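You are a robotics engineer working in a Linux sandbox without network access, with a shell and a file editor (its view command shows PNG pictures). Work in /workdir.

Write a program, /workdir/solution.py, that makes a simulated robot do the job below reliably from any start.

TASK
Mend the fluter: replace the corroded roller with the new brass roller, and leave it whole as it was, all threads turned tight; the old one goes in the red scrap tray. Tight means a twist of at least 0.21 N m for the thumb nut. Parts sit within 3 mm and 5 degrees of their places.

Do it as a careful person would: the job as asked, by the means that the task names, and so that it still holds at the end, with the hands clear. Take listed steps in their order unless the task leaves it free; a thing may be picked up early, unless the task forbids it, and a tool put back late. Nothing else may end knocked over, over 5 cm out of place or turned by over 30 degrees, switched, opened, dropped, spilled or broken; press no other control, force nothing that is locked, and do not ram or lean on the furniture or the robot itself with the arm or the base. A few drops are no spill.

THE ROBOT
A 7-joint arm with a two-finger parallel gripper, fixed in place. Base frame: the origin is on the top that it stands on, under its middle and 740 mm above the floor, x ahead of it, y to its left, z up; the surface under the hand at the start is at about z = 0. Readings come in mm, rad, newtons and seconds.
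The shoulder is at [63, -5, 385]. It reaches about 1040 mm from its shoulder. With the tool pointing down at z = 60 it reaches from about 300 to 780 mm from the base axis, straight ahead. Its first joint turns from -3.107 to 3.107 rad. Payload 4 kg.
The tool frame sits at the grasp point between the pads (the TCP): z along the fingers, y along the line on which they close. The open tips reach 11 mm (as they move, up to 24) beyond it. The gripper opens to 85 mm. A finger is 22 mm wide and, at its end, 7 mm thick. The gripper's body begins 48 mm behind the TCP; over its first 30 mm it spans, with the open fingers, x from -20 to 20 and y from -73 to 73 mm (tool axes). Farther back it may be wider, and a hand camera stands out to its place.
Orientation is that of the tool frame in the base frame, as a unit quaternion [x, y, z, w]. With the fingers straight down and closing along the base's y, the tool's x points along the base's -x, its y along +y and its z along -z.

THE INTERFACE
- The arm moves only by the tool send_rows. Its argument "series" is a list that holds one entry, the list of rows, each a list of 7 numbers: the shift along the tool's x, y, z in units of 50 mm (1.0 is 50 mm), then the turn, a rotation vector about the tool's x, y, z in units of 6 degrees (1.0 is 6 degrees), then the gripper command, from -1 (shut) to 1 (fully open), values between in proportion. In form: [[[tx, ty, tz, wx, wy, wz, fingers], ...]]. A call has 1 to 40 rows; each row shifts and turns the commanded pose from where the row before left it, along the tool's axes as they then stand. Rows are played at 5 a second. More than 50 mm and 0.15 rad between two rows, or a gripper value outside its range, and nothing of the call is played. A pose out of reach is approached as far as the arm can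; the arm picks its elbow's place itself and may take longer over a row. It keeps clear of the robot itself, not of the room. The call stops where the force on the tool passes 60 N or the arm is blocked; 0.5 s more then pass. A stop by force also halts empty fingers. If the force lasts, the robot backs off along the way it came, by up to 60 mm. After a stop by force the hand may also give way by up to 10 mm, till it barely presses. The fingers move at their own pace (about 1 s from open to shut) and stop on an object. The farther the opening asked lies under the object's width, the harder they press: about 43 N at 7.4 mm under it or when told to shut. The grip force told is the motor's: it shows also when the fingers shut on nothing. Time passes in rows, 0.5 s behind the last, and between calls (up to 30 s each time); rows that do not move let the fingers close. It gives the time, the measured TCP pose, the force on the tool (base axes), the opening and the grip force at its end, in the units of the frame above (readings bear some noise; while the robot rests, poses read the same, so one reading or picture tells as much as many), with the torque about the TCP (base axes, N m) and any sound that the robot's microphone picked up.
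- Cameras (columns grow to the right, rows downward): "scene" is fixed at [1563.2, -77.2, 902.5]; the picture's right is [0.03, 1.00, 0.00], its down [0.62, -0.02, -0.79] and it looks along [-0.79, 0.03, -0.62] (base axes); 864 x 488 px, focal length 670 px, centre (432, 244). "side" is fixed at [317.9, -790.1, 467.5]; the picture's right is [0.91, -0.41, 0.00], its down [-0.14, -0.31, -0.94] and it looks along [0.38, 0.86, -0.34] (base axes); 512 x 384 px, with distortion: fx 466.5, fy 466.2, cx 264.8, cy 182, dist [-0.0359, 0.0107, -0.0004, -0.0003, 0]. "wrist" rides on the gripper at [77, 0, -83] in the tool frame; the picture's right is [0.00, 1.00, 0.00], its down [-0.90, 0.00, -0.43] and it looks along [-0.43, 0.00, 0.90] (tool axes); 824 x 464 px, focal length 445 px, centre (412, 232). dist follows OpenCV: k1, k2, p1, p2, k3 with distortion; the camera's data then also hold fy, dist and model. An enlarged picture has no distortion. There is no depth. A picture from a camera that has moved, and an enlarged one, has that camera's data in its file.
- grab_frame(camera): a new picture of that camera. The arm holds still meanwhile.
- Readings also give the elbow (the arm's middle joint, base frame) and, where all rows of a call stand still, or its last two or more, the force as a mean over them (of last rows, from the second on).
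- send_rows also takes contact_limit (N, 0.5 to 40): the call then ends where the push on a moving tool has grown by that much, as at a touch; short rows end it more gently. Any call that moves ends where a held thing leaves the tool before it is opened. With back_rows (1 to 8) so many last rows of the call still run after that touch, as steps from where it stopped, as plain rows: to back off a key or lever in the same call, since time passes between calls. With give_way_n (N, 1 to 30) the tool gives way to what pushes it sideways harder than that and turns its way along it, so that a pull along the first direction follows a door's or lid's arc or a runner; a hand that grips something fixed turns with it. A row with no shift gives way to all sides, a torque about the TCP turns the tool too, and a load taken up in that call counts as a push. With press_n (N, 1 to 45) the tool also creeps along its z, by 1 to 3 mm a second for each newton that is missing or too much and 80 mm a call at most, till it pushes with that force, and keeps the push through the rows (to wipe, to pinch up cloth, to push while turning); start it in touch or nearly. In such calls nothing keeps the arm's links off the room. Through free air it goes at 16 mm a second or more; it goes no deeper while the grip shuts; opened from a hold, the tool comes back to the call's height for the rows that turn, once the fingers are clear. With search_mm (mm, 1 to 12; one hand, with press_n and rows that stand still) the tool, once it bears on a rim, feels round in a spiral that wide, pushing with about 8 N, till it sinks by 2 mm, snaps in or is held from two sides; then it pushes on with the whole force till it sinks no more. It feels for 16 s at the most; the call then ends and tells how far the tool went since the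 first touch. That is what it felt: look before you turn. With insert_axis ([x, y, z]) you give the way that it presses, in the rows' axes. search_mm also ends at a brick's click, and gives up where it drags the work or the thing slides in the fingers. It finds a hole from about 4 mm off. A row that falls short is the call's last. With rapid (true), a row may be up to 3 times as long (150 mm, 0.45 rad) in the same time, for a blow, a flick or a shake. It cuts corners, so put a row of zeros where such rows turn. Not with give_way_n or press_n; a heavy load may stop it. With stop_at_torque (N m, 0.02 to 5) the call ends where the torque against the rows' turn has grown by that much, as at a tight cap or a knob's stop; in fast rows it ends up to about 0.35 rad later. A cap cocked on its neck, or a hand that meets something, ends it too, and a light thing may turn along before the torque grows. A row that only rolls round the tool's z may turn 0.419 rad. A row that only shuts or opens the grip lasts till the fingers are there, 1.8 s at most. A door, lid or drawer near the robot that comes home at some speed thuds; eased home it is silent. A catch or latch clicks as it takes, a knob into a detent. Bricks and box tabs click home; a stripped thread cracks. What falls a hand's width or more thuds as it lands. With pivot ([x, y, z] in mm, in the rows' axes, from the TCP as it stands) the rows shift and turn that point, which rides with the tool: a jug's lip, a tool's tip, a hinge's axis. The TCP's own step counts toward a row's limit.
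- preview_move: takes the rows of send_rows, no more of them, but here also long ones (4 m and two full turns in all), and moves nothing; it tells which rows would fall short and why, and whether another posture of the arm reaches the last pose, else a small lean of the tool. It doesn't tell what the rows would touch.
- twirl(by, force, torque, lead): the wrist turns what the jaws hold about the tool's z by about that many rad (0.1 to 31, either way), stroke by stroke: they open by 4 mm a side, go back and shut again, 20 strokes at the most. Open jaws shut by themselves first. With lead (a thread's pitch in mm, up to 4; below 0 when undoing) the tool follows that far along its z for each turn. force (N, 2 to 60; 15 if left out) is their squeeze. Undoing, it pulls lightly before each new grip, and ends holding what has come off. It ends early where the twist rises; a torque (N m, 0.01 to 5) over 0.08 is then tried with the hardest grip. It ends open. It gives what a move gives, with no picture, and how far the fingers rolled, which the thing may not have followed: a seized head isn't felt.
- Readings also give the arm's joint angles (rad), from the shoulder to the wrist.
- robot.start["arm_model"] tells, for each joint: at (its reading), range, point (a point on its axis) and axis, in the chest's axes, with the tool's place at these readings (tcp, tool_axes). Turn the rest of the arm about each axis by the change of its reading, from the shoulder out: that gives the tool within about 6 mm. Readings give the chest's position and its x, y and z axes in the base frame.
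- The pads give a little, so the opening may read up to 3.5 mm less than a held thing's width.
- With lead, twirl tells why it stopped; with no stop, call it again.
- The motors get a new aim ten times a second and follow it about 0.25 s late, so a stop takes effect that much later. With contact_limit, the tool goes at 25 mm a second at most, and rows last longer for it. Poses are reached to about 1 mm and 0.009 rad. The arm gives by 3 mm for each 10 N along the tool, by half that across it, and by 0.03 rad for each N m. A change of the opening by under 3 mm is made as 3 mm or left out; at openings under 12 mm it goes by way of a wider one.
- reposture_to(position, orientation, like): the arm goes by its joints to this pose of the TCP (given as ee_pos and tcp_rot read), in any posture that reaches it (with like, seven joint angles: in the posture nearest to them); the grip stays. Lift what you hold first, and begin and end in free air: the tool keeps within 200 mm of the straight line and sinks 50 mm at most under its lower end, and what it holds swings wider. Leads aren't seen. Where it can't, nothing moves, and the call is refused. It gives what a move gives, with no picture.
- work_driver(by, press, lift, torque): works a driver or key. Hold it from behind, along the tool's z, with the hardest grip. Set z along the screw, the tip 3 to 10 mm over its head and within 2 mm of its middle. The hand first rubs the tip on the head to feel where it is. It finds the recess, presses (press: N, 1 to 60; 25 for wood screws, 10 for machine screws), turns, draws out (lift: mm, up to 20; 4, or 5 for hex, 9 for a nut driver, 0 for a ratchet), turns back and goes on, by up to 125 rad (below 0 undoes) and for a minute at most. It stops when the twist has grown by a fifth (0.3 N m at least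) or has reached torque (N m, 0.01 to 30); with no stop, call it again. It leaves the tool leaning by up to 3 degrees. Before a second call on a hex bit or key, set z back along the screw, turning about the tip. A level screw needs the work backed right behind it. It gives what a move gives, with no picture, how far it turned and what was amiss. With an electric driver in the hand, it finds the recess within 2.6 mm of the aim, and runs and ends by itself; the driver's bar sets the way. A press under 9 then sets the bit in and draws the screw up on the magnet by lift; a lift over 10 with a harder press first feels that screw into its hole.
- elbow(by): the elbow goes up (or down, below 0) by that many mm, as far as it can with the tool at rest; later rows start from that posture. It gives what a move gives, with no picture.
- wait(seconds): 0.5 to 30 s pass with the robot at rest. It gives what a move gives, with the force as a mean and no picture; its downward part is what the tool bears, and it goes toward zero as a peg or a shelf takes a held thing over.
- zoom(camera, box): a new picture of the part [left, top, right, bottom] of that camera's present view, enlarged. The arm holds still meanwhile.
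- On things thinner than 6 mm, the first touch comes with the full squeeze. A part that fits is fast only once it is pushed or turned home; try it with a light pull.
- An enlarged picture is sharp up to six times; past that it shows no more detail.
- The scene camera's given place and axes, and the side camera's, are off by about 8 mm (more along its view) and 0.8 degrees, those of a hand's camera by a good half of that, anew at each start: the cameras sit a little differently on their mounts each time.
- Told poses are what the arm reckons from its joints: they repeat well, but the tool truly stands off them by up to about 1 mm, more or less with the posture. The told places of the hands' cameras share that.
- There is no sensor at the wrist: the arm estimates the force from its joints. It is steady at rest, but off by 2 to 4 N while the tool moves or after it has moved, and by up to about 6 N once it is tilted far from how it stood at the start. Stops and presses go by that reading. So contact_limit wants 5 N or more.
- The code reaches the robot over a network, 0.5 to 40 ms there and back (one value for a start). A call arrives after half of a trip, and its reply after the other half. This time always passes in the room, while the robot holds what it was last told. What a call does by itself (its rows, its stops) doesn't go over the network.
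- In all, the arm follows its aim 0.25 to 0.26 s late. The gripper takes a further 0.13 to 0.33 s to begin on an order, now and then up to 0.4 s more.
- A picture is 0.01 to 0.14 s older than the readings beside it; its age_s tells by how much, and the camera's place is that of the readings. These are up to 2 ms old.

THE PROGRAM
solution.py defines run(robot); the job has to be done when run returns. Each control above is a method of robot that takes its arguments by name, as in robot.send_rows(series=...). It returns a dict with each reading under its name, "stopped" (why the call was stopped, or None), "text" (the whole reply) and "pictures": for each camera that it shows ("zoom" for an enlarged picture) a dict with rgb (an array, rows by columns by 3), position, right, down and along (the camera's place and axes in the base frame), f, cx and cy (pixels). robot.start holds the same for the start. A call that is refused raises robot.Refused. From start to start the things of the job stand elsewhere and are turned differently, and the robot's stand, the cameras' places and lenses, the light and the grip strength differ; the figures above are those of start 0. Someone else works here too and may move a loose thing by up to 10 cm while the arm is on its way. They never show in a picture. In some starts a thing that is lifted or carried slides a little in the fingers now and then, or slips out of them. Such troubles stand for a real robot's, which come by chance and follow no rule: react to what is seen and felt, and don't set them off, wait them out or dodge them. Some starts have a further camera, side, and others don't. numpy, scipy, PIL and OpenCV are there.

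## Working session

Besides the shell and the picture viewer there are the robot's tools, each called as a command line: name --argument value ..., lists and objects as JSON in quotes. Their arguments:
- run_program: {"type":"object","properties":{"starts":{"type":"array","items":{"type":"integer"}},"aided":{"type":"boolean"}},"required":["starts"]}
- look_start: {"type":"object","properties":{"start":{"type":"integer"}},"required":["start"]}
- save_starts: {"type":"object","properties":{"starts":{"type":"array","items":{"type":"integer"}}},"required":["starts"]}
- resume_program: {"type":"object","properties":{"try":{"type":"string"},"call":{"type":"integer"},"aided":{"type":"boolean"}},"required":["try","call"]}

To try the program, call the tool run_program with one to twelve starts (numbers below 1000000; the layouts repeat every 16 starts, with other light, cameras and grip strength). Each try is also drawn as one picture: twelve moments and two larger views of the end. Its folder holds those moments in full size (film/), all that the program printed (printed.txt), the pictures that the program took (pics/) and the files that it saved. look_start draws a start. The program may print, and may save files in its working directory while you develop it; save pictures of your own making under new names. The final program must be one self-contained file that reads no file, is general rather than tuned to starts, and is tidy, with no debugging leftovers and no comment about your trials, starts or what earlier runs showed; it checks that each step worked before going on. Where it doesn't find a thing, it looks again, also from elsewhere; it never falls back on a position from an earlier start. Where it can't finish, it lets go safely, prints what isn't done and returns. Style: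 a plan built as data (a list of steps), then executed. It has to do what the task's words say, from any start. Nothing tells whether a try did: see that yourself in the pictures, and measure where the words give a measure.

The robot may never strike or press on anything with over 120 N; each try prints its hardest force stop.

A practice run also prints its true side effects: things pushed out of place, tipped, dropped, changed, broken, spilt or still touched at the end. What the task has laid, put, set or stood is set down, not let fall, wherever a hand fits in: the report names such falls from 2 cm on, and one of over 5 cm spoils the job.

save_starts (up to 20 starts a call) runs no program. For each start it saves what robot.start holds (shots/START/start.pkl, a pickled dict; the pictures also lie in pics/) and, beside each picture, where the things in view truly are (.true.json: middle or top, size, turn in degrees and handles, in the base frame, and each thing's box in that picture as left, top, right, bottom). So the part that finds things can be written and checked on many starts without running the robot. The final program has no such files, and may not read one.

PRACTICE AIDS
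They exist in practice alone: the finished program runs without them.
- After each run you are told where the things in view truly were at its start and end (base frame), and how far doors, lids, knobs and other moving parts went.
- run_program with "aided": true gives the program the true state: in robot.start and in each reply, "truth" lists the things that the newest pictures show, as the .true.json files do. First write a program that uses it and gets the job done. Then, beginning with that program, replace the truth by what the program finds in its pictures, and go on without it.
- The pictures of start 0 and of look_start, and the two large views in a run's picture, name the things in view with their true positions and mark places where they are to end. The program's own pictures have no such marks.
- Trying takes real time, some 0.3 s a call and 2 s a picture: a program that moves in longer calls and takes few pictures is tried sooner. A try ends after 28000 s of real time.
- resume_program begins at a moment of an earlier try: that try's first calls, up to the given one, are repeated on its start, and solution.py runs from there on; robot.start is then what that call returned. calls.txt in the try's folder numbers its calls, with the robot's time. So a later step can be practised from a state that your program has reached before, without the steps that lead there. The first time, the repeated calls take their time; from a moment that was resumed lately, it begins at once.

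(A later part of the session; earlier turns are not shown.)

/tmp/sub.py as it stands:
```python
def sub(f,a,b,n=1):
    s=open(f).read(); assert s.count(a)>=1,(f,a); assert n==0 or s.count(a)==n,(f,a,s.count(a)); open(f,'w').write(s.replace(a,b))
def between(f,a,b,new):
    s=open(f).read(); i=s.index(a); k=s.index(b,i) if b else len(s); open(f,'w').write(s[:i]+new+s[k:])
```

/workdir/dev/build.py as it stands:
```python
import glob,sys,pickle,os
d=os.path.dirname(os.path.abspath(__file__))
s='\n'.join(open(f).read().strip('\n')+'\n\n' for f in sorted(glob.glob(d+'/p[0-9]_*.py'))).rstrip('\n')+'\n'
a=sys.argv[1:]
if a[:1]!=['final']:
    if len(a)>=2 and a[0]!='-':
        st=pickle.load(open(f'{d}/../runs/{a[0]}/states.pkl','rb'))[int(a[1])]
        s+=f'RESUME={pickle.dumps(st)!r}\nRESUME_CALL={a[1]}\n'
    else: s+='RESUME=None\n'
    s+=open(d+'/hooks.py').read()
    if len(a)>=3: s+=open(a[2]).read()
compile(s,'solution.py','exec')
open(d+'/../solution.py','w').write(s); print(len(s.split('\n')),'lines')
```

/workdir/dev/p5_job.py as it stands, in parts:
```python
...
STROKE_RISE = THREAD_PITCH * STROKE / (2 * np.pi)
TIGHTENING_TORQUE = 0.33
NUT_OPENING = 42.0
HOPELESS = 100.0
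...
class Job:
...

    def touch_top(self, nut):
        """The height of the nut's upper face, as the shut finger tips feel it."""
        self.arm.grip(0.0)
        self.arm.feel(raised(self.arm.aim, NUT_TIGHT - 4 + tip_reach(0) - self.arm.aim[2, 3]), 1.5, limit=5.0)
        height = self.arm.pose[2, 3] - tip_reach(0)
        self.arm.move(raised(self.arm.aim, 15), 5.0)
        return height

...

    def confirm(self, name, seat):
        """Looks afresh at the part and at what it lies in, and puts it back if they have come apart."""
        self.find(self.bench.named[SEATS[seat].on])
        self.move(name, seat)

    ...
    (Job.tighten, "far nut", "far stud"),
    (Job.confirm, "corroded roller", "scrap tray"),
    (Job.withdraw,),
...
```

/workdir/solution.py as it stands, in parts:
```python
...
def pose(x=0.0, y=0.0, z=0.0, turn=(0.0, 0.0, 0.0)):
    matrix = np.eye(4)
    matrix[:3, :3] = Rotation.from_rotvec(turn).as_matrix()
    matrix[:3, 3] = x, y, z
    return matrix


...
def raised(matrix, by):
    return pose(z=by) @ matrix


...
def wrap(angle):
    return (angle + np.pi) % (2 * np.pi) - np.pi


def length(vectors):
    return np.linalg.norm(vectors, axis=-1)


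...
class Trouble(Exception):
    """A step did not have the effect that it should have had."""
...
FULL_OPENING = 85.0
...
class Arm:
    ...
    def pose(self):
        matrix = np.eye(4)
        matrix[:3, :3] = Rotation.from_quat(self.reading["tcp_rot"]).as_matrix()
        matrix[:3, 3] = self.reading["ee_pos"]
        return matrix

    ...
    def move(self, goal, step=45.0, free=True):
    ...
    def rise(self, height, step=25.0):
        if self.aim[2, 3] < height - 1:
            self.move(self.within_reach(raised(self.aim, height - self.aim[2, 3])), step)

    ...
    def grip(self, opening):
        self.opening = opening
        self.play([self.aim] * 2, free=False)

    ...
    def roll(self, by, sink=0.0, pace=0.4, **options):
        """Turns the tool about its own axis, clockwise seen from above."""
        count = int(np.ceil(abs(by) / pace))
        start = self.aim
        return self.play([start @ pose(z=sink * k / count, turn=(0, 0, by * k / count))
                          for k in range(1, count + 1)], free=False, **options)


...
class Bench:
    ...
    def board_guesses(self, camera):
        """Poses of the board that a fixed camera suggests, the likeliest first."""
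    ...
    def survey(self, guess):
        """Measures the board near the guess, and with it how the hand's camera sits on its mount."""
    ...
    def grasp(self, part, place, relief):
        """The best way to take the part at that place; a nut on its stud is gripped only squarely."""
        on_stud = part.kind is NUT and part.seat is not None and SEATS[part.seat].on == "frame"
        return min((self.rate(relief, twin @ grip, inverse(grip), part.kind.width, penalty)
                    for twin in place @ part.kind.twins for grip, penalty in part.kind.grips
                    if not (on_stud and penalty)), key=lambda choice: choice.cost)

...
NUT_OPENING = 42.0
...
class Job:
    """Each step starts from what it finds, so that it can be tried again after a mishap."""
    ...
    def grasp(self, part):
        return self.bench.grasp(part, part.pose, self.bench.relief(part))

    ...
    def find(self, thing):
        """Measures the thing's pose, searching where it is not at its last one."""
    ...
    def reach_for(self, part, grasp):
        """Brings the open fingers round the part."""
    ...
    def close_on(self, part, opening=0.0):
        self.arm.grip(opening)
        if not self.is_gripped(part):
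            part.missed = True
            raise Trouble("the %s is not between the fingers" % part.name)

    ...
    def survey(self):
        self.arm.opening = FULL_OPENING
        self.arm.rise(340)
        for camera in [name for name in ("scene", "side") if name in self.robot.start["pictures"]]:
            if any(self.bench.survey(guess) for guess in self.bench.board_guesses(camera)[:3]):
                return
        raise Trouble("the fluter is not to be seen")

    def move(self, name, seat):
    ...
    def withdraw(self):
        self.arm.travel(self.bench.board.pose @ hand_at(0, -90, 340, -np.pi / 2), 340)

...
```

View /tmp/m.png

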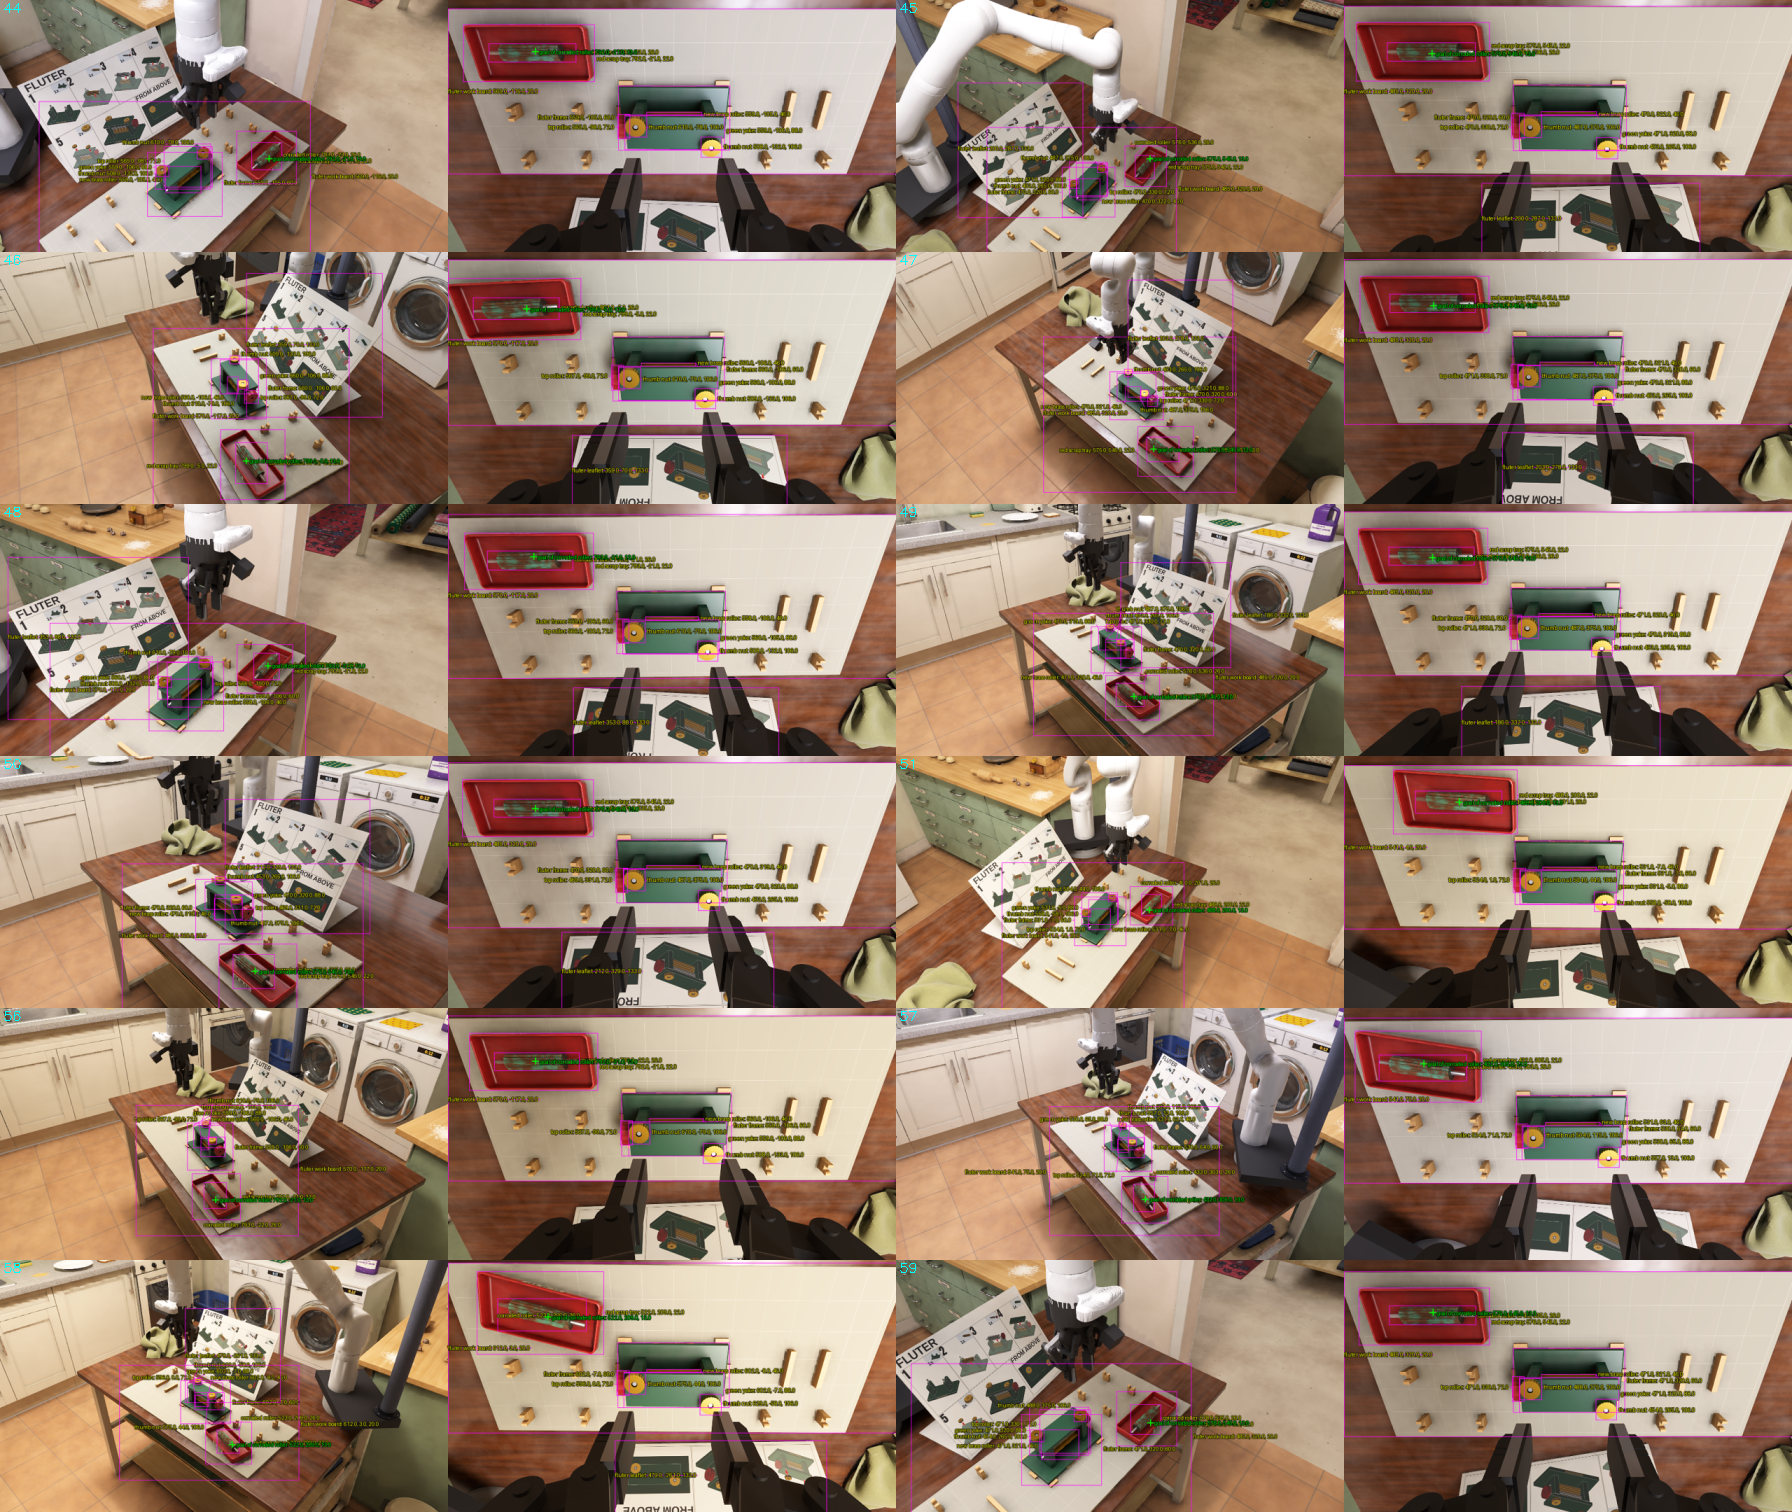

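```bash
cd /workdir; grep -h twirl runs/031_start{0,9}/log.txt runs/023_start3[2-5]/log.txt | cut -c1-250 | head -12; cp dev/final_033.py solution.py; cat >> solution.py <<'EOF'


def run(robot):
    job = Job(robot)
    job.arm.opening = FULL_OPENING
    job.arm.rise(340)
    assert any(job.bench.survey(g) for g in job.bench.board_guesses("scene")[:3])
    for name in ("knob-side nut", "far nut"):
        nut = job.bench.named[name]

        def true_yaw():
            ts = [t for t in robot.grab_frame(camera="wrist")["truth"] if t["name"] == "thumb nut" and "centre" in t]
            return min(ts, key=lambda t: length(nut.pose[:3, 3] - t["centre"]))["yaw"]

        job.find(nut)
        left = true_yaw()
        job.reach_for(nut, job.grasp(nut))
        job.close_on(nut)
        job.arm.roll(-1.2, pace=0.1)
        out = []
        for _ in range(36):
            job.arm.roll(0.04, pace=0.02)
            twist = job.arm.reading["ft_torque"][2]
            past = int(round(np.degrees(wrap(np.radians(left - true_yaw())))))
            out.append((past, twist))
            if past > 6:
                break
        print(name, "(degrees past where it was left, twist):", " ".join("%d:%.2f" % o for o in out))
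        job.arm.grip(NUT_OPENING)
        job.arm.move(raised(job.arm.aim, 40), 10.0)
    job.withdraw()
EOF
```

```text
 859 1775.6    twirl fingers rolled: 1.623 | strokes: 3 | stopped: the twist at the wrist rose to the torque asked for [610.1, -78.3, 126.0]
 907 1890.1    twirl fingers rolled: 14.992 | strokes: 6 [508.2, -132.0, 127.5]
 909 1954.5    twirl fingers rolled: 5.044 | strokes: 4 | stopped: the twist at the wrist rose to the torque asked for [508.3, -132.5, 126.8]
 680 1379.8    twirl fingers rolled: 2.077 | strokes: 3 | stopped: the twist at the wrist rose to the torque asked for [504.0, 114.9, 125.7]
 741 1538.4    twirl fingers rolled: 2.985 | strokes: 3 | stopped: the twist at the wrist rose to the torque asked for [558.1, 13.5, 123.8]
 295  594.3    twirl fingers rolled: 3.072 | strokes: 3 | stopped: the twist at the wrist rose to the torque asked for [610.0, -80.2, 124.2]
 425  883.8    twirl fingers rolled: 2.897 | strokes: 3 | stopped: the twist at the wrist rose to the torque asked for [508.5, -133.7, 125.7]
 360  703.1    twirl fingers rolled: 3.089 | strokes: 3 | stopped: the twist at the wrist rose to the torque asked for [487.2, 375.8, 125.2]
 421  860.1    twirl fingers rolled: 2.897 | strokes: 3 | stopped: the twist at the wrist rose to the torque asked for [453.4, 265.9, 124.4]
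 370  740.4    twirl fingers rolled: 2.897 | strokes: 3 | stopped: the twist at the wrist rose to the torque asked for [487.0, 375.4, 124.3]
 431  893.0    twirl fingers rolled: 2.897 | strokes: 3 | stopped: the twist at the wrist rose to the torque asked for [453.1, 265.2, 124.3]
 315  626.4    twirl fingers rolled: 1.047 | strokes: 3 | stopped: the twist at the wrist rose to the torque asked for [504.5, 44.2, 124.4]
```

resume_program --try "033_start57" --call 373 --aided true

```text
start 57: the program ran to its end; ended at 916 s after 173 calls; force stops 0; side effects: none; picture: runs/037_start57/film.png
truly, at the start (base frame, mm): new brass roller middle [375.0, 227.0, 33.0], turned 135.0 degrees; top roller middle [523.0, 70.0, 72.0], turned 135.0 degrees; green yoke middle [530.0, 64.0, 88.0], turned 135.0 degrees; thumb nut middle [557.0, 13.0, 106.0], turned 135.0 degrees; thumb nut middle [503.0, 115.0, 106.0], turned 135.0 degrees; corroded roller middle [530.0, 63.0, 46.0], turned 135.0 degrees; red scrap tray top [432.0, 305.0, 13.0], turned -54.0 degrees; fluter frame middle [530.0, 64.0, 60.0], turned 135.0 degrees; red scrap tray middle [432.0, 305.0, 22.0], turned -54.0 degrees; fluter work board middle [541.0, 74.0, 20.0], turned 135.0 degrees; fluter leaflet middle [353.0, -177.0, 133.0], turned 129.0 degrees
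truly, at the end (base frame, mm): new brass roller middle [531.0, 63.0, 46.0], turned 135.0 degrees; top roller middle [523.0, 72.0, 72.0], turned 135.0 degrees; green yoke middle [530.0, 65.0, 88.0], turned 135.0 degrees; thumb nut middle [557.0, 13.0, 106.0], turned 107.0 degrees; thumb nut middle [504.0, 115.0, 106.0], turned 133.0 degrees; corroded roller middle [433.0, 303.0, 26.0], turned 126.0 degrees; red scrap tray top [432.0, 305.0, 13.0], turned -54.0 degrees; fluter frame middle [530.0, 64.0, 60.0], turned 135.0 degrees; fluter work board middle [541.0, 75.0, 20.0], turned 135.0 degrees; red scrap tray middle [432.0, 305.0, 22.0], turned -54.0 degrees
knob-side nut (degrees past where it was left, twist): -67:0.15 -65:0.01 -62:-0.07 -60:-0.04 -58:0.01 -55:-0.02 -53:-0.07 -51:0.03 -49:0.06 -46:-0.01 -44:0.14 -42:0.07 -40:0.02 -37:0.22 -35:0.12 -33:0.06 -31:0.24 -28:0.23 -26:0.06 -24:0.07 -21:0.04 -19:-0.08 -17:-0.17 -15:-0.13 -12:-0.09 -10:-0.05 -8:0.06 -5:0.00 -3:0.08 -1:0.12 1:0.10 4:0.07 6:0.06 8:0.11
far nut (degrees past where it was left, twist): -64:-0.05 -62:-0.10 -60:-0.09 -57:-0.07 -55:-0.06 -53:0.02 -51:0.04 -48:-0.02 -46:-0.01 -44:-0.02 -41:0.09 -39:0.06 -37:0.08 -34:0.09 -32:0.12 -30:-0.02 -27:0.17 -25:0.10 -23:0.12 -21:0.08 -19:0.09 -16:0.13 -14:0.19 -12:-0.05 -10:0.18 -8:0.24 -6:0.14 -4:0.17 -2:0.22 -1:0.17 1:0.53 2:0.46 4:0.32 4:0.40 5:0.18 5:0.49
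```

resume_program --try "033_start45" --call 373 --aided true

```text
start 45: the program ran to its end; ended at 922 s after 177 calls; force stops 0; side effects: none; picture: runs/038_start45/film.png
truly, at the start (base frame, mm): new brass roller middle [476.0, 545.0, 33.0], turned 90.0 degrees; top roller middle [469.0, 329.0, 72.0], turned 90.0 degrees; green yoke middle [470.0, 320.0, 88.0], turned 90.0 degrees; thumb nut middle [453.0, 265.0, 106.0], turned 90.0 degrees; thumb nut middle [487.0, 375.0, 106.0], turned 90.0 degrees; corroded roller middle [470.0, 320.0, 46.0], turned 90.0 degrees; red scrap tray top [575.0, 545.0, 13.0], turned 90.0 degrees; fluter leaflet middle [200.0, 287.0, 133.0], turned 92.0 degrees
truly, at the end (base frame, mm): new brass roller middle [470.0, 322.0, 46.0], turned 89.0 degrees; top roller middle [470.0, 330.0, 72.0], turned 90.0 degrees; green yoke middle [471.0, 320.0, 88.0], turned 90.0 degrees; thumb nut middle [453.0, 265.0, 106.0], turned 43.0 degrees; thumb nut middle [487.0, 375.0, 106.0], turned 52.0 degrees; corroded roller middle [576.0, 536.0, 26.0], turned 90.0 degrees; red scrap tray top [575.0, 545.0, 13.0], turned 90.0 degrees; fluter frame middle [470.0, 320.0, 60.0], turned 90.0 degrees; fluter work board middle [485.0, 320.0, 20.0], turned 90.0 degrees; red scrap tray middle [575.0, 545.0, 22.0], turned 90.0 degrees; fluter leaflet middle [200.0, 287.0, 133.0], turned 92.0 degrees
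knob-side nut (degrees past where it was left, twist): -65:0.09 -63:-0.04 -60:0.13 -58:0.00 -56:-0.05 -54:-0.04 -51:-0.02 -49:0.02 -47:0.10 -45:-0.02 -42:-0.01 -40:0.01 -38:0.04 -35:0.00 -33:0.09 -31:-0.11 -28:0.04 -26:0.06 -24:-0.02 -21:0.10 -19:0.06 -17:0.03 -15:0.07 -13:0.23 -11:0.07 -9:0.34 -7:0.17 -5:0.21 -3:0.30 -1:0.52 0:0.47 2:0.50 3:0.66 4:0.46 4:0.48 4:0.46
far nut (degrees past where it was left, twist): -65:0.07 -63:0.10 -60:0.15 -58:0.08 -55:0.11 -53:0.06 -51:0.01 -49:0.09 -46:0.08 -44:0.02 -42:0.06 -39:0.16 -37:0.06 -35:0.08 -33:0.07 -31:0.01 -28:0.09 -26:0.02 -24:0.08 -21:-0.02 -19:0.05 -17:0.25 -15:0.21 -13:0.22 -11:0.19 -9:0.21 -8:0.24 -6:0.31 -4:0.30 -3:0.47 -1:0.43 0:0.61 1:0.46 2:0.38 2:0.43 2:0.46
```

```bash
cd /workdir; cp solution.py dev/x_twist_full.py; cp dev/final_033.py solution.py; cmp solution.py runs/033_start44/solution.py && echo "final restored"
```

```text
final restored
```

```bash
cd /workdir; cmp solution.py dev/final_033.py && echo restored; cat > /tmp/e7.py <<'EOF'
import sys; sys.path.insert(0,'/tmp')
from sub import *
f5='/workdir/dev/p5_job.py'
sub(f5,'''TIGHTENING_TORQUE = 0.33
''','''TIGHTENING_TORQUE, PROVEN_TWIST = 0.33, 0.26
PROOF_STROKE, PROOF_READINGS = 1.0, 16
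''')
sub(f5,'''    def touch_top(self, nut):''','''    def mean_twist(self):
        """Turns on in short steps and averages the twist against them, since single readings scatter widely."""
        twists = []
        for _ in range(PROOF_READINGS):
            self.arm.roll(PROOF_STROKE / PROOF_READINGS)
            twists.append(self.arm.reading["ft_torque"][2])
        return np.mean(twists)

    def touch_top(self, nut):''')
sub(f5,'''    def confirm(self, name, seat):''','''    def prove_tight(self, name):
        """Turns the nut on till it stands and the pads slip on it; a stroke with open fingers gives the zero."""
        nut = self.bench.named[name]
        self.find(nut)
        self.reach_for(nut, self.grasp(nut))
        start, zero = self.arm.aim, self.mean_twist()
        for _ in range(5):
            self.arm.move(start, free=False)
            self.close_on(nut)
            twist = self.mean_twist() - zero
            self.arm.grip(NUT_OPENING)
            if twist >= PROVEN_TWIST:
                self.arm.move(raised(self.arm.aim, 30), 10.0)
                print("The %s bears a twist of %.2f N m." % (name, twist))
                return
        raise Trouble("the %s does not bear the twist" % name)

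    def confirm(self, name, seat):''')
sub(f5,'''    (Job.confirm, "corroded roller", "scrap tray"),''','''    (Job.prove_tight, "knob-side nut"),
    (Job.prove_tight, "far nut"),
    (Job.confirm, "corroded roller", "scrap tray"),''')
EOF
python3 /tmp/e7.py; python3 dev/build.py final
cat > dev/x_twist.py <<'EOF'


def run(robot):
    job = Job(robot)
    job.arm.opening = FULL_OPENING
    job.arm.rise(340)
    assert any(job.bench.survey(g) for g in job.bench.board_guesses("scene")[:3])
    mean_twist = job.mean_twist

    def told():
        twist = mean_twist()
        print("   stroke %.2f grip %.0f" % (twist, job.arm.reading["gripper_force"]), [l for l in job.arm.reading["text"].split("\n") if "sound" in l])
        return twist
    job.mean_twist = told
    for name in ("knob-side nut", "far nut"):
        nut = job.bench.named[name]

        def true_yaw():
            ts = [t for t in robot.grab_frame(camera="wrist")["truth"] if t["name"] == "thumb nut" and "centre" in t]
            return min(ts, key=lambda t: length(nut.pose[:3, 3] - t["centre"]))["yaw"]

        job.find(nut)
        yaws = [true_yaw()]
        for _ in range(2):
            job.prove_tight(name)
            yaws.append(true_yaw())
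        print(name, "true yaw before and after each proof", yaws)
    job.withdraw()
EOF
cat dev/x_twist.py >> solution.py
python3 - <<'EOF'
import re,glob,numpy as np
o={}
for f in glob.glob('/workdir/runs/0[23]*/log.txt'):
    g=[float(m[1]) for m in re.finditer(r' grip [0-9.]+ ([0-9.]+) \[',open(f).read())]
    if len(g)>3: o[f.split('/')[3]]=round(float(np.median(g)),0)
print(sorted(o.items(),key=lambda x:x[1])[:6],sorted(o.items(),key=lambda x:x[1])[-8:])
EOF
```

```text
restored
1822 lines
[('023_start33', 32.0), ('027_start10', 33.0), ('021_start18', 33.0), ('027_start16', 33.0), ('020_start10', 33.0), ('023_start39', 33.0)] [('021_start23', 42.0), ('031_start1', 42.0), ('020_start1', 42.0), ('027_start1', 42.0), ('031_start0', 43.0), ('020_start0', 43.0), ('022_start0', 43.0), ('023_start41', 45.0)]
```

resume_program --try "033_start57" --call 373 --aided true

```text
start 57: the program ran to its end; ended at 1016 s after 227 calls; force stops 0; side effects: none; picture: runs/039_start57/film.png
truly, at the start (base frame, mm): new brass roller middle [375.0, 227.0, 33.0], turned 135.0 degrees; top roller middle [523.0, 70.0, 72.0], turned 135.0 degrees; green yoke middle [530.0, 64.0, 88.0], turned 135.0 degrees; thumb nut middle [557.0, 13.0, 106.0], turned 135.0 degrees; thumb nut middle [503.0, 115.0, 106.0], turned 135.0 degrees; corroded roller middle [530.0, 63.0, 46.0], turned 135.0 degrees; red scrap tray top [432.0, 305.0, 13.0], turned -54.0 degrees; fluter frame middle [530.0, 64.0, 60.0], turned 135.0 degrees; red scrap tray middle [432.0, 305.0, 22.0], turned -54.0 degrees; fluter work board middle [541.0, 74.0, 20.0], turned 135.0 degrees; fluter leaflet middle [353.0, -177.0, 133.0], turned 129.0 degrees
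truly, at the end (base frame, mm): new brass roller middle [531.0, 63.0, 46.0], turned 135.0 degrees; top roller middle [523.0, 72.0, 72.0], turned 135.0 degrees; green yoke middle [530.0, 65.0, 88.0], turned 135.0 degrees; thumb nut middle [557.0, 13.0, 106.0], turned 104.0 degrees; thumb nut middle [504.0, 115.0, 106.0], turned 95.0 degrees; corroded roller middle [434.0, 303.0, 26.0], turned 126.0 degrees; red scrap tray top [432.0, 305.0, 13.0], turned -54.0 degrees; fluter frame middle [530.0, 64.0, 60.0], turned 135.0 degrees; fluter work board middle [541.0, 75.0, 20.0], turned 135.0 degrees; red scrap tray middle [432.0, 305.0, 22.0], turned -54.0 degrees
   stroke -0.05 grip 0 []
   stroke 0.33 grip 37 []
The knob-side nut bears a twist of 0.38 N m.
   stroke -0.04 grip 0 []
   stroke 0.19 grip 37 []
   stroke 0.21 grip 37 []
   stroke 0.25 grip 37 []
The knob-side nut bears a twist of 0.30 N m.
knob-side nut true yaw before and after each proof [141.0, 101.0, 95.0]
   stroke -0.07 grip 0 []
   stroke 0.22 grip 37 []
The far nut bears a twist of 0.29 N m.
   stroke -0.10 grip 0 []
   stroke 0.21 grip 37 []
The far nut bears a twist of 0.31 N m.
far nut true yaw before and after each proof [112.0, 106.0, 104.0]
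```

resume_program --try "033_start51" --call 382 --aided true

```text
start 51: the program ran to its end; ended at 1008 s after 227 calls; force stops 0; side effects: none; picture: runs/040_start51/film.png
truly, at the start (base frame, mm): new brass roller middle [375.0, 156.0, 33.0], turned 135.0 degrees; top roller middle [523.0, -1.0, 72.0], turned 135.0 degrees; green yoke middle [530.0, -7.0, 88.0], turned 135.0 degrees; thumb nut middle [557.0, -58.0, 106.0], turned 135.0 degrees; thumb nut middle [503.0, 44.0, 106.0], turned 135.0 degrees; corroded roller middle [530.0, -7.0, 46.0], turned 135.0 degrees; red scrap tray top [487.0, 200.0, 13.0], turned 131.0 degrees; fluter leaflet middle [360.0, -240.0, 133.0], turned 142.0 degrees; fluter frame middle [530.0, -7.0, 60.0], turned 135.0 degrees; fluter work board middle [541.0, 4.0, 20.0], turned 135.0 degrees
truly, at the end (base frame, mm): new brass roller middle [531.0, -8.0, 46.0], turned 135.0 degrees; top roller middle [523.0, 1.0, 72.0], turned 135.0 degrees; green yoke middle [531.0, -5.0, 88.0], turned 135.0 degrees; thumb nut middle [558.0, -58.0, 106.0], turned 98.0 degrees; thumb nut middle [504.0, 45.0, 106.0], turned 98.0 degrees; corroded roller middle [490.0, 201.0, 26.0], turned 131.0 degrees; red scrap tray top [488.0, 201.0, 13.0], turned 131.0 degrees; fluter frame middle [531.0, -7.0, 60.0], turned 135.0 degrees; fluter work board middle [541.0, 4.0, 20.0], turned 135.0 degrees; red scrap tray middle [488.0, 201.0, 22.0], turned 131.0 degrees
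   stroke 0.01 grip 0 []
   stroke 0.40 grip 33 []
The knob-side nut bears a twist of 0.39 N m.
   stroke 0.03 grip 0 []
   stroke 0.28 grip 33 []
   stroke 0.32 grip 33 []
The knob-side nut bears a twist of 0.29 N m.
knob-side nut true yaw before and after each proof [142.0, 118.0, 98.0]
   stroke 0.03 grip 0 []
   stroke 0.28 grip 33 []
   stroke 0.31 grip 33 []
The far nut bears a twist of 0.28 N m.
   stroke 0.01 grip 0 []
   stroke 0.32 grip 33 []
The far nut bears a twist of 0.30 N m.
far nut true yaw before and after each proof [104.0, 100.0, 98.0]
```

```bash
cd /workdir; python3 dev/build.py final
```

```text
1822 lines
```

```bash
cd /workdir; ls; ls dev; grep -n "prove_tight\|mean_twist\|PROVEN" dev/p*.py
```

```text
dev
pics
runs
shots
solution.py
start0
aided_job.py
base.py
bench.py
build.py
cal10.py
cal9.py
calib4.py
crop.py
final_033.py
geo.py
hooks.py
ld.py
lg.sh
lib.py
mont.py
old1
old2
old3
old4
old5
old6
old7
p0_head.py
p1_arm.py
p2_shapes.py
p3_fit.py
p4_bench.py
p5_job.py
rs.py
t_dims.py
t_hand.py
t_local.py
t_scene.py
x_drop.py
x_fingers.py
x_flip.py
x_flip2.py
x_seat.py
x_stress.py
x_twist.py
x_twist_full.py
x_yoke.py
dev/p5_job.py:9:TIGHTENING_TORQUE, PROVEN_TWIST = 0.33, 0.26
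dev/p5_job.py:282:    def mean_twist(self):
dev/p5_job.py:353:    def prove_tight(self, name):
dev/p5_job.py:358:        start, zero = self.arm.aim, self.mean_twist()
dev/p5_job.py:362:            twist = self.mean_twist() - zero
dev/p5_job.py:364:            if twist >= PROVEN_TWIST:
dev/p5_job.py:412:    (Job.prove_tight, "knob-side nut"),
dev/p5_job.py:413:    (Job.prove_tight, "far nut"),
```

```bash
cd /workdir; cat dev/p5_job.py
```

```text
# ----------------------------------------------------------------------------------------------
# The steps
# ----------------------------------------------------------------------------------------------

THREAD_PITCH = 1.25
STROKE = 5.0
STROKE_RISE = THREAD_PITCH * STROKE / (2 * np.pi)
TIGHTENING_TORQUE, PROVEN_TWIST = 0.33, 0.26
PROOF_STROKE, PROOF_READINGS = 1.0, 16
NUT_OPENING = 42.0
HOPELESS = 100.0
NUDGES = [pose(*ring * np.array(way)) for ring in (1.4, 2.6)
          for way in ((0, 0), (1, 0), (-1, 0), (0.5, 0.87), (-0.5, -0.87), (-0.5, 0.87), (0.5, -0.87))]
ATTEMPTS = 12


class Job:
    """Each step starts from what it finds, so that it can be tried again after a mishap."""

    def __init__(self, robot):
        self.robot = robot
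        self.arm = Arm(robot)
        self.bench = Bench(robot, self.arm)

    @property
    def held(self):
        return next((part for part in self.bench.parts if part.held), None)

    # Finding

    def grasp(self, part):
        return self.bench.grasp(part, part.pose, self.bench.relief(part))

    def inspect(self, thing):
        """Looks at the thing from close above its pose. Returns how well it shows there."""
        if thing is self.bench.tray:
            along = 0.0 if abs(wrap(yaw_of(self.arm.aim) - yaw_of(thing.pose))) < np.pi / 2 else np.pi
            beside = self.bench.board.pose[:3, 1] * 95
            self.arm.travel(pose(*beside) @ thing.pose @ hand_at(0, 0, 175, along) @ pose(30))
        else:
            hand, self.arm.opening = self.bench.viewpoint(thing)
            self.arm.travel(hand)
        view, before = self.bench.look(), thing.pose
        self.bench.follow_frame(view)
        evidence = self.bench.settle(thing, view)
        if evidence < BARELY_SEEN:
            thing.pose = before
        return evidence

    def search(self, thing):
        """Looks for the thing from one lookout after another, till the views agree. Returns the evidence."""
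        if self.held is None:
            self.arm.opening = FULL_OPENING
        views, evidence = [], 0.0
        for lookout in self.bench.lookouts(thing):
            self.arm.travel(self.arm.unwrung(self.arm.within_reach(lookout)))
            views.append(self.bench.look())
            if len(views) > 1:
                evidence = self.bench.spot(thing, views)
            if evidence > (SURELY_SEEN if len(views) < 4 else CLEARLY_SEEN):
                break
        return evidence

    def find(self, thing):
        """Measures the thing's pose, searching where it is not at its last one."""
        if thing.missed or self.inspect(thing) < CLEARLY_SEEN:
            sighted = self.search(thing)
            if thing.missed or sighted + self.inspect(thing) < CLEARLY_SEEN + BARELY_SEEN + 0.05:
                thing.missed = True
                raise Trouble("the %s is not to be seen" % thing.name)
        if thing.seat and not self.bench.sits(thing, thing.seat):
            thing.seat = None

    # Taking

    def draw_clear(self, part):
        """Rolls or slides the part a little away from what hems it in, with the shut finger tips on its top."""
        way = self.bench.way_out(part)
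        way /= length(way)
        rolling = way - part.pose[:3, 0] * (way @ part.pose[:3, 0]) if part.kind.slopes is ROLLER.slopes else 0 * way
        start = self.bench.fingertips(part, -5 * rolling)
        self.arm.opening = 0.0
        self.arm.travel(start @ pose(z=-45))
        self.arm.feel(start @ pose(z=8), 3.0, limit=5.0)
        drag = [self.arm.aim] * 4 + self.arm.line(pose(*13 * (way + rolling) * (1, 1, 0)) @ self.arm.aim, 3.0)
        self.arm.play(drag, False, press_n=7.0, insert_axis=(-start[2, :3]).tolist())
        self.arm.adopt(self.arm.reading)
        self.arm.move(self.arm.aim @ pose(z=-20), 5.0)
        part.pose, part.hemmed_in = pose(*13 * way) @ part.pose, False

    def reach_for(self, part, grasp):
        """Brings the open fingers round the part."""
        if grasp.cost > HOPELESS:
            raise Trouble("the hand cannot get at the %s" % part.name)
        part.width, self.arm.opening = grasp.width, grasp.opening
        self.arm.travel(grasp.hand @ pose(z=-APPROACH))
        if self.arm.feel(grasp.hand, 4.0, free=True) and self.arm.pose[2, 3] > grasp.hand[2, 3] + 2.5:
            part.missed = part.hemmed_in = True
            self.arm.fail(grasp.hand, "the fingers met something on their way to the %s" % part.name)

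    def close_on(self, part, opening=0.0):
        self.arm.grip(opening)
        if not self.is_gripped(part):
            part.missed = True
            raise Trouble("the %s is not between the fingers" % part.name)

    def is_gripped(self, part):
        return abs(self.arm.width - part.width) < 3 and self.arm.reading["gripper_force"] > 8

    def check_grip(self, part):
        if not self.is_gripped(part):
            raise Trouble("the %s slipped out of the fingers" % part.name)

    def lift(self, part, grasp):
        """Draws the gripped part out of its seat or from under the yoke, gently at first."""
        overhung = part.kind is NUT and self.bench.relief(part).overhangs(part.points, part.pose)
        way_out = self.bench.way_out(part) if overhung else None
        part.held, part.hemmed_in, part.tried_in_vain, part.pose = True, False, [], grasp.in_hand
        if overhung:
            self.arm.move(raised(pose(*way_out) @ self.arm.aim, 4), 4.0, free=False)
        rise = max(part.carried_at - self.arm.aim[2, 3], 13)
        height = self.arm.aim[2, 3] + rise
        self.arm.move(raised(self.arm.aim, min(rise, 20)), 4.0, free=False)
        self.arm.rise(height, 12.0)
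        self.check_grip(part)

    def pick_up(self, part, grasp):
        try:
            self.reach_for(part, grasp)
            self.close_on(part)
        except Trouble:
            part.missed = True
            part.tried_in_vain.append(part.pose)
            raise
        self.lift(part, grasp)

    def turn_over(self, part, grasp, path):
        """Sets the part down at the path's start; along the rest of it, the part swivels between the pads."""
        self.pick_up(part, grasp)
        self.arm.travel(raised(path[0], 20), path[0][2, 3] + 130)
        self.arm.feel(raised(path[0], -5), 1.5, limit=5.0)
        sunk = path[0][2, 3] - self.arm.aim[2, 3]
        self.arm.play([raised(hand, -(sunk + 2) * (1 - k / len(path))) for k, hand in enumerate(path[1:])],
                      False, contact_limit=30.0)
        self.let_go(part, None)

    def take(self, part):
        """Picks the part up; one that has fallen badly is first drawn clear or turned upright."""
        draws = 0
        for _ in range(8):
            if part.kind is NUT and tilt_of(part.pose) > TOPPLED:
                grasp, path = self.bench.turnover(part)
            elif part.kind is YOKE and tilt_of(part.pose) > np.pi - TOPPLED:
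                grasp, path = self.bench.somersault(part)
            else:
                grasp, path = self.grasp(part), None
            if part.seat is None and (grasp.clash > 0.5 or part.hemmed_in and not path) and draws < 3:
                draws += 1
                self.draw_clear(part)
            elif path:
                self.turn_over(part, grasp, path)
            else:
                return self.pick_up(part, grasp)
            self.find(part)
        raise Trouble("the fingers do not get round the %s" % part.name)

    # Putting

    def lower(self, part, seat):
        """Lowers the held part into the seat. Returns whether it went all the way down."""
        hover = SEATS[seat].hover
        if SEATS[seat].on == "tray":
            self.find(self.bench.tray)
        self.arm.travel(raised(self.bench.release(part, seat), hover), part.carried_at)
        view = self.bench.look()
        self.check_grip(part)
        if self.bench.measure_held(part, view) < BARELY_SEEN and seat != part.rest:
            raise Trouble("the %s lies askew in the fingers" % part.name)
        if SEATS[seat].on == "frame":
            self.bench.follow_frame(view)
        goal = self.bench.release(part, seat)
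        self.arm.descend(raised(goal, hover - 5))
        return self.feel_into(goal, *((0.5, 2.3) if seat.endswith("stud") else (4.0, 4.0)))

    def feel_into(self, goal, surely_in, possibly_in):
        """Touches down at and round the goal, till the held part sinks deep enough, or clearly deeper than beside."""
        heights = []
        for nudge in NUDGES:
            if heights:
                self.arm.move(raised(goal @ nudge, heights[-1] + 4), 3.0, free=False)
            self.arm.feel(raised(goal @ nudge, -4), 1.5)
            heights.append(self.arm.pose[2, 3] - goal[2, 3])
            if heights[-1] < np.clip(max(heights) - 2.3, surely_in, possibly_in):
                return True
        return False

    def let_go(self, part, seat):
        """Opens the fingers and draws them back; with no seat, the part is to be looked for where it was left."""
        self.arm.grip(part.width + RELEASE)
        left = self.arm.pose @ part.pose
        part.held, part.missed, part.seat = False, seat is None, seat
        part.pose = left if seat is None else self.bench.seat_pose(seat)
        part.pose[:2, 3] = left[:2, 3]
        self.arm.move(self.arm.within_reach(self.arm.aim @ pose(z=-30)), 10.0)

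    def put(self, part, seat):
        for _ in range(2):
            if self.lower(part, seat):
                return self.let_go(part, seat)
            self.arm.rise(part.carried_at, 10.0)
        raise Trouble("the %s does not go into the %s" % (part.name, seat))

    def lay_aside(self, part):
        """Sets the part down at its rest; where it cannot be fitted in there, just as it hangs in the fingers."""
        try:
            if self.lower(part, part.rest):
                return self.let_go(part, part.rest)
        except Trouble:
            self.check_grip(part)
            above = self.arm.aim.copy()
            above[:3, 3] = *self.bench.seat_pose(part.rest)[:2, 3], TRAVEL_HEIGHT
            self.arm.travel(above)
            self.arm.feel(raised(self.arm.aim, -TRAVEL_HEIGHT), 4.0)
        self.let_go(part, None)

    def recover(self):
        """Leaves the hand empty and clear of the work."""
        self.arm.rest()
        part = self.held
        if part is not None and self.is_gripped(part):
            self.lay_aside(part)
        elif part is not None:
            part.held, part.missed, part.pose = False, True, self.arm.pose @ part.pose
        self.arm.grip(min(self.arm.width + RELEASE, FULL_OPENING))
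        self.arm.move(self.arm.within_reach(self.arm.aim @ pose(z=-20)), 10.0)
        self.arm.rise(TRAVEL_HEIGHT, 10.0)

    # Threads

    def wind(self, to):
        """Turns the hand round its axis, so that the wrist has room for a stroke."""
        self.arm.roll(self.arm.wrist_turn() - to)

    def comes_off(self):
        """Tries the gripped nut with a light pull."""
        start, height = self.arm.aim, self.arm.pose[2, 3]
        self.arm.move(raised(start, 3), 1.0, free=False)
        if self.arm.pose[2, 3] - height > 2:
            return True
        self.arm.move(start, 1.5, free=False)
        return False

    def keep_level(self, nut):
        rise = nut.pose[2, 3] + NUT_BELOW - self.arm.aim[2, 3]
        if abs(rise) > 0.7:
            self.arm.move(raised(self.arm.aim, rise), free=False)

    def run_down(self, nut):
        """Turns the nut down in long strokes, till it is near the yoke or binds."""
        turned = True
        while turned and nut.pose[2, 3] > NUT_TIGHT + 1.5:
            self.wind(STROKE / 2)
            self.close_on(nut, NUT.width - 3.4)
            turned = self.arm.roll(STROKE, STROKE_RISE + 0.3, stop_at_torque=0.36)
            nut.pose = raised(nut.pose, -STROKE_RISE)
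            self.arm.grip(NUT_OPENING)
            self.keep_level(nut)

    def twist_home(self):
        """Turns on till the twist rises. Returns whether it has reached the tightening torque."""
        for _ in range(4):
            self.arm.adopt(self.robot.twirl(by=15, force=15, lead=THREAD_PITCH, torque=TIGHTENING_TORQUE))
            stopped, self.arm.opening = self.arm.reading["stopped"], NUT_OPENING
            self.arm.rest()
            if "rose to the torque" in (stopped or ""):
                return True
            if self.arm.pose[2, 3] < NUT_TIGHT + NUT_BELOW - 3:
                break
        return False

    def mean_twist(self):
        """Turns on in short steps and averages the twist against them, since single readings scatter widely."""
        twists = []
        for _ in range(PROOF_READINGS):
            self.arm.roll(PROOF_STROKE / PROOF_READINGS)
            twists.append(self.arm.reading["ft_torque"][2])
        return np.mean(twists)

    def touch_top(self, nut):
        """The height of the nut's upper face, as the shut finger tips feel it."""
        self.arm.grip(0.0)
        self.arm.feel(raised(self.arm.aim, NUT_TIGHT - 4 + tip_reach(0) - self.arm.aim[2, 3]), 1.5, limit=5.0)
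        height = self.arm.pose[2, 3] - tip_reach(0)
        self.arm.move(raised(self.arm.aim, 15), 5.0)
        return height

    # Steps of the plan

    def survey(self):
        self.arm.opening = FULL_OPENING
        self.arm.rise(340)
        for camera in [name for name in ("scene", "side") if name in self.robot.start["pictures"]]:
            if any(self.bench.survey(guess) for guess in self.bench.board_guesses(camera)[:3]):
                return
        raise Trouble("the fluter is not to be seen")

    def move(self, name, seat):
        part = self.bench.named[name]
        for _ in range(3):
            if not part.held:
                self.find(part)
                if part.seat == seat or (part.hemmed_in and self.bench.sits(part, seat)):
                    part.seat = seat
                    return
                self.take(part)
            self.put(part, seat)
        raise Trouble("the %s does not stay in the %s" % (name, seat))

    def unscrew(self, name):
        nut = self.bench.named[name]
        self.find(nut)
        if nut.seat is None or SEATS[nut.seat].on != "frame":
            return
        grasp = self.grasp(nut)
        self.reach_for(nut, grasp)
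        for _ in range(14):
            self.wind(-STROKE / 2)
            self.close_on(nut)
            self.arm.roll(-STROKE, -STROKE_RISE)
            nut.pose = raised(nut.pose, min(STROKE_RISE, NUT_FREE - nut.pose[2, 3]))
            if nut.pose[2, 3] > NUT_FREE - 0.5 and self.comes_off():
                return self.lift(nut, grasp)
            self.arm.grip(NUT_OPENING)
            self.keep_level(nut)
        raise Trouble("the %s does not come off" % name)

    def tighten(self, name, stud):
        """Screws the nut home; one that does not come tight on the yoke is taken off for a new start."""
        nut = self.bench.named[name]
        if nut.missed or nut.seat != stud:
            self.move(name, stud)
        self.reach_for(nut, self.grasp(nut))
        self.run_down(nut)
        tight = self.twist_home()
        self.arm.move(raised(self.arm.aim, 30), 10.0)
        nut.pose = raised(nut.pose, self.touch_top(nut) - nut.pose[2, 3])
        self.find(nut)
        if nut.seat != stud or not tight or nut.pose[2, 3] > NUT_TIGHT + 2.5:
            self.unscrew(name)
            raise Trouble("the %s does not come tight" % name)

    def prove_tight(self, name):
        """Turns the nut on till it stands and the pads slip on it; a stroke with open fingers gives the zero."""
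        nut = self.bench.named[name]
        self.find(nut)
        self.reach_for(nut, self.grasp(nut))
        start, zero = self.arm.aim, self.mean_twist()
        for _ in range(5):
            self.arm.move(start, free=False)
            self.close_on(nut)
            twist = self.mean_twist() - zero
            self.arm.grip(NUT_OPENING)
            if twist >= PROVEN_TWIST:
                self.arm.move(raised(self.arm.aim, 30), 10.0)
                print("The %s bears a twist of %.2f N m." % (name, twist))
                return
        raise Trouble("the %s does not bear the twist" % name)

    def confirm(self, name, seat):
        """Looks afresh at the part and at what it lies in, and puts it back if they have come apart."""
        self.find(self.bench.named[SEATS[seat].on])
        self.move(name, seat)

    def withdraw(self):
        self.arm.travel(self.bench.board.pose @ hand_at(0, -90, 340, -np.pi / 2), 340)

    def attempt(self, action, *things):
        """Does one step, recovering from mishaps. Returns None, or what kept it from being done."""
        trouble, self.arm.failed_poses = None, []
        for _ in range(ATTEMPTS):
            try:
                if trouble is not None:
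                    self.recover()
                action(self, *things)
                return None
            except (Trouble, self.robot.Refused) as mishap:
                trouble = mishap
        return trouble


# ----------------------------------------------------------------------------------------------
# The plan
# ----------------------------------------------------------------------------------------------

PLAN = [
    (Job.survey,),
    (Job.unscrew, "knob-side nut"),
    (Job.move, "knob-side nut", "knob-side mat"),
    (Job.unscrew, "far nut"),
    (Job.move, "far nut", "far mat"),
    (Job.move, "yoke", "bars"),
    (Job.move, "top roller", "left cradle"),
    (Job.move, "corroded roller", "scrap tray"),
    (Job.move, "brass roller", "lower bearings"),
    (Job.move, "top roller", "upper bearings"),
    (Job.move, "yoke", "top of the frame"),
    (Job.move, "knob-side nut", "knob-side stud"),
    (Job.tighten, "knob-side nut", "knob-side stud"),
    (Job.move, "far nut", "far stud"),
    (Job.tighten, "far nut", "far stud"),
    (Job.prove_tight, "knob-side nut"),
    (Job.prove_tight, "far nut"),
    (Job.confirm, "corroded roller", "scrap tray"),
    (Job.withdraw,),
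]


def run(robot):
    job = Job(robot)
    for number, step in enumerate(PLAN):
        trouble = job.attempt(*step)
        if trouble is not None:
            job.attempt(Job.recover)
            print("Stopped: %s. Not done:" % trouble)
            for action, *things in PLAN[number:]:
                print("  %s %s" % (action.__name__, ": ".join(things)))
            return
    print("The fluter is mended, and the corroded roller lies in the scrap tray.")
```

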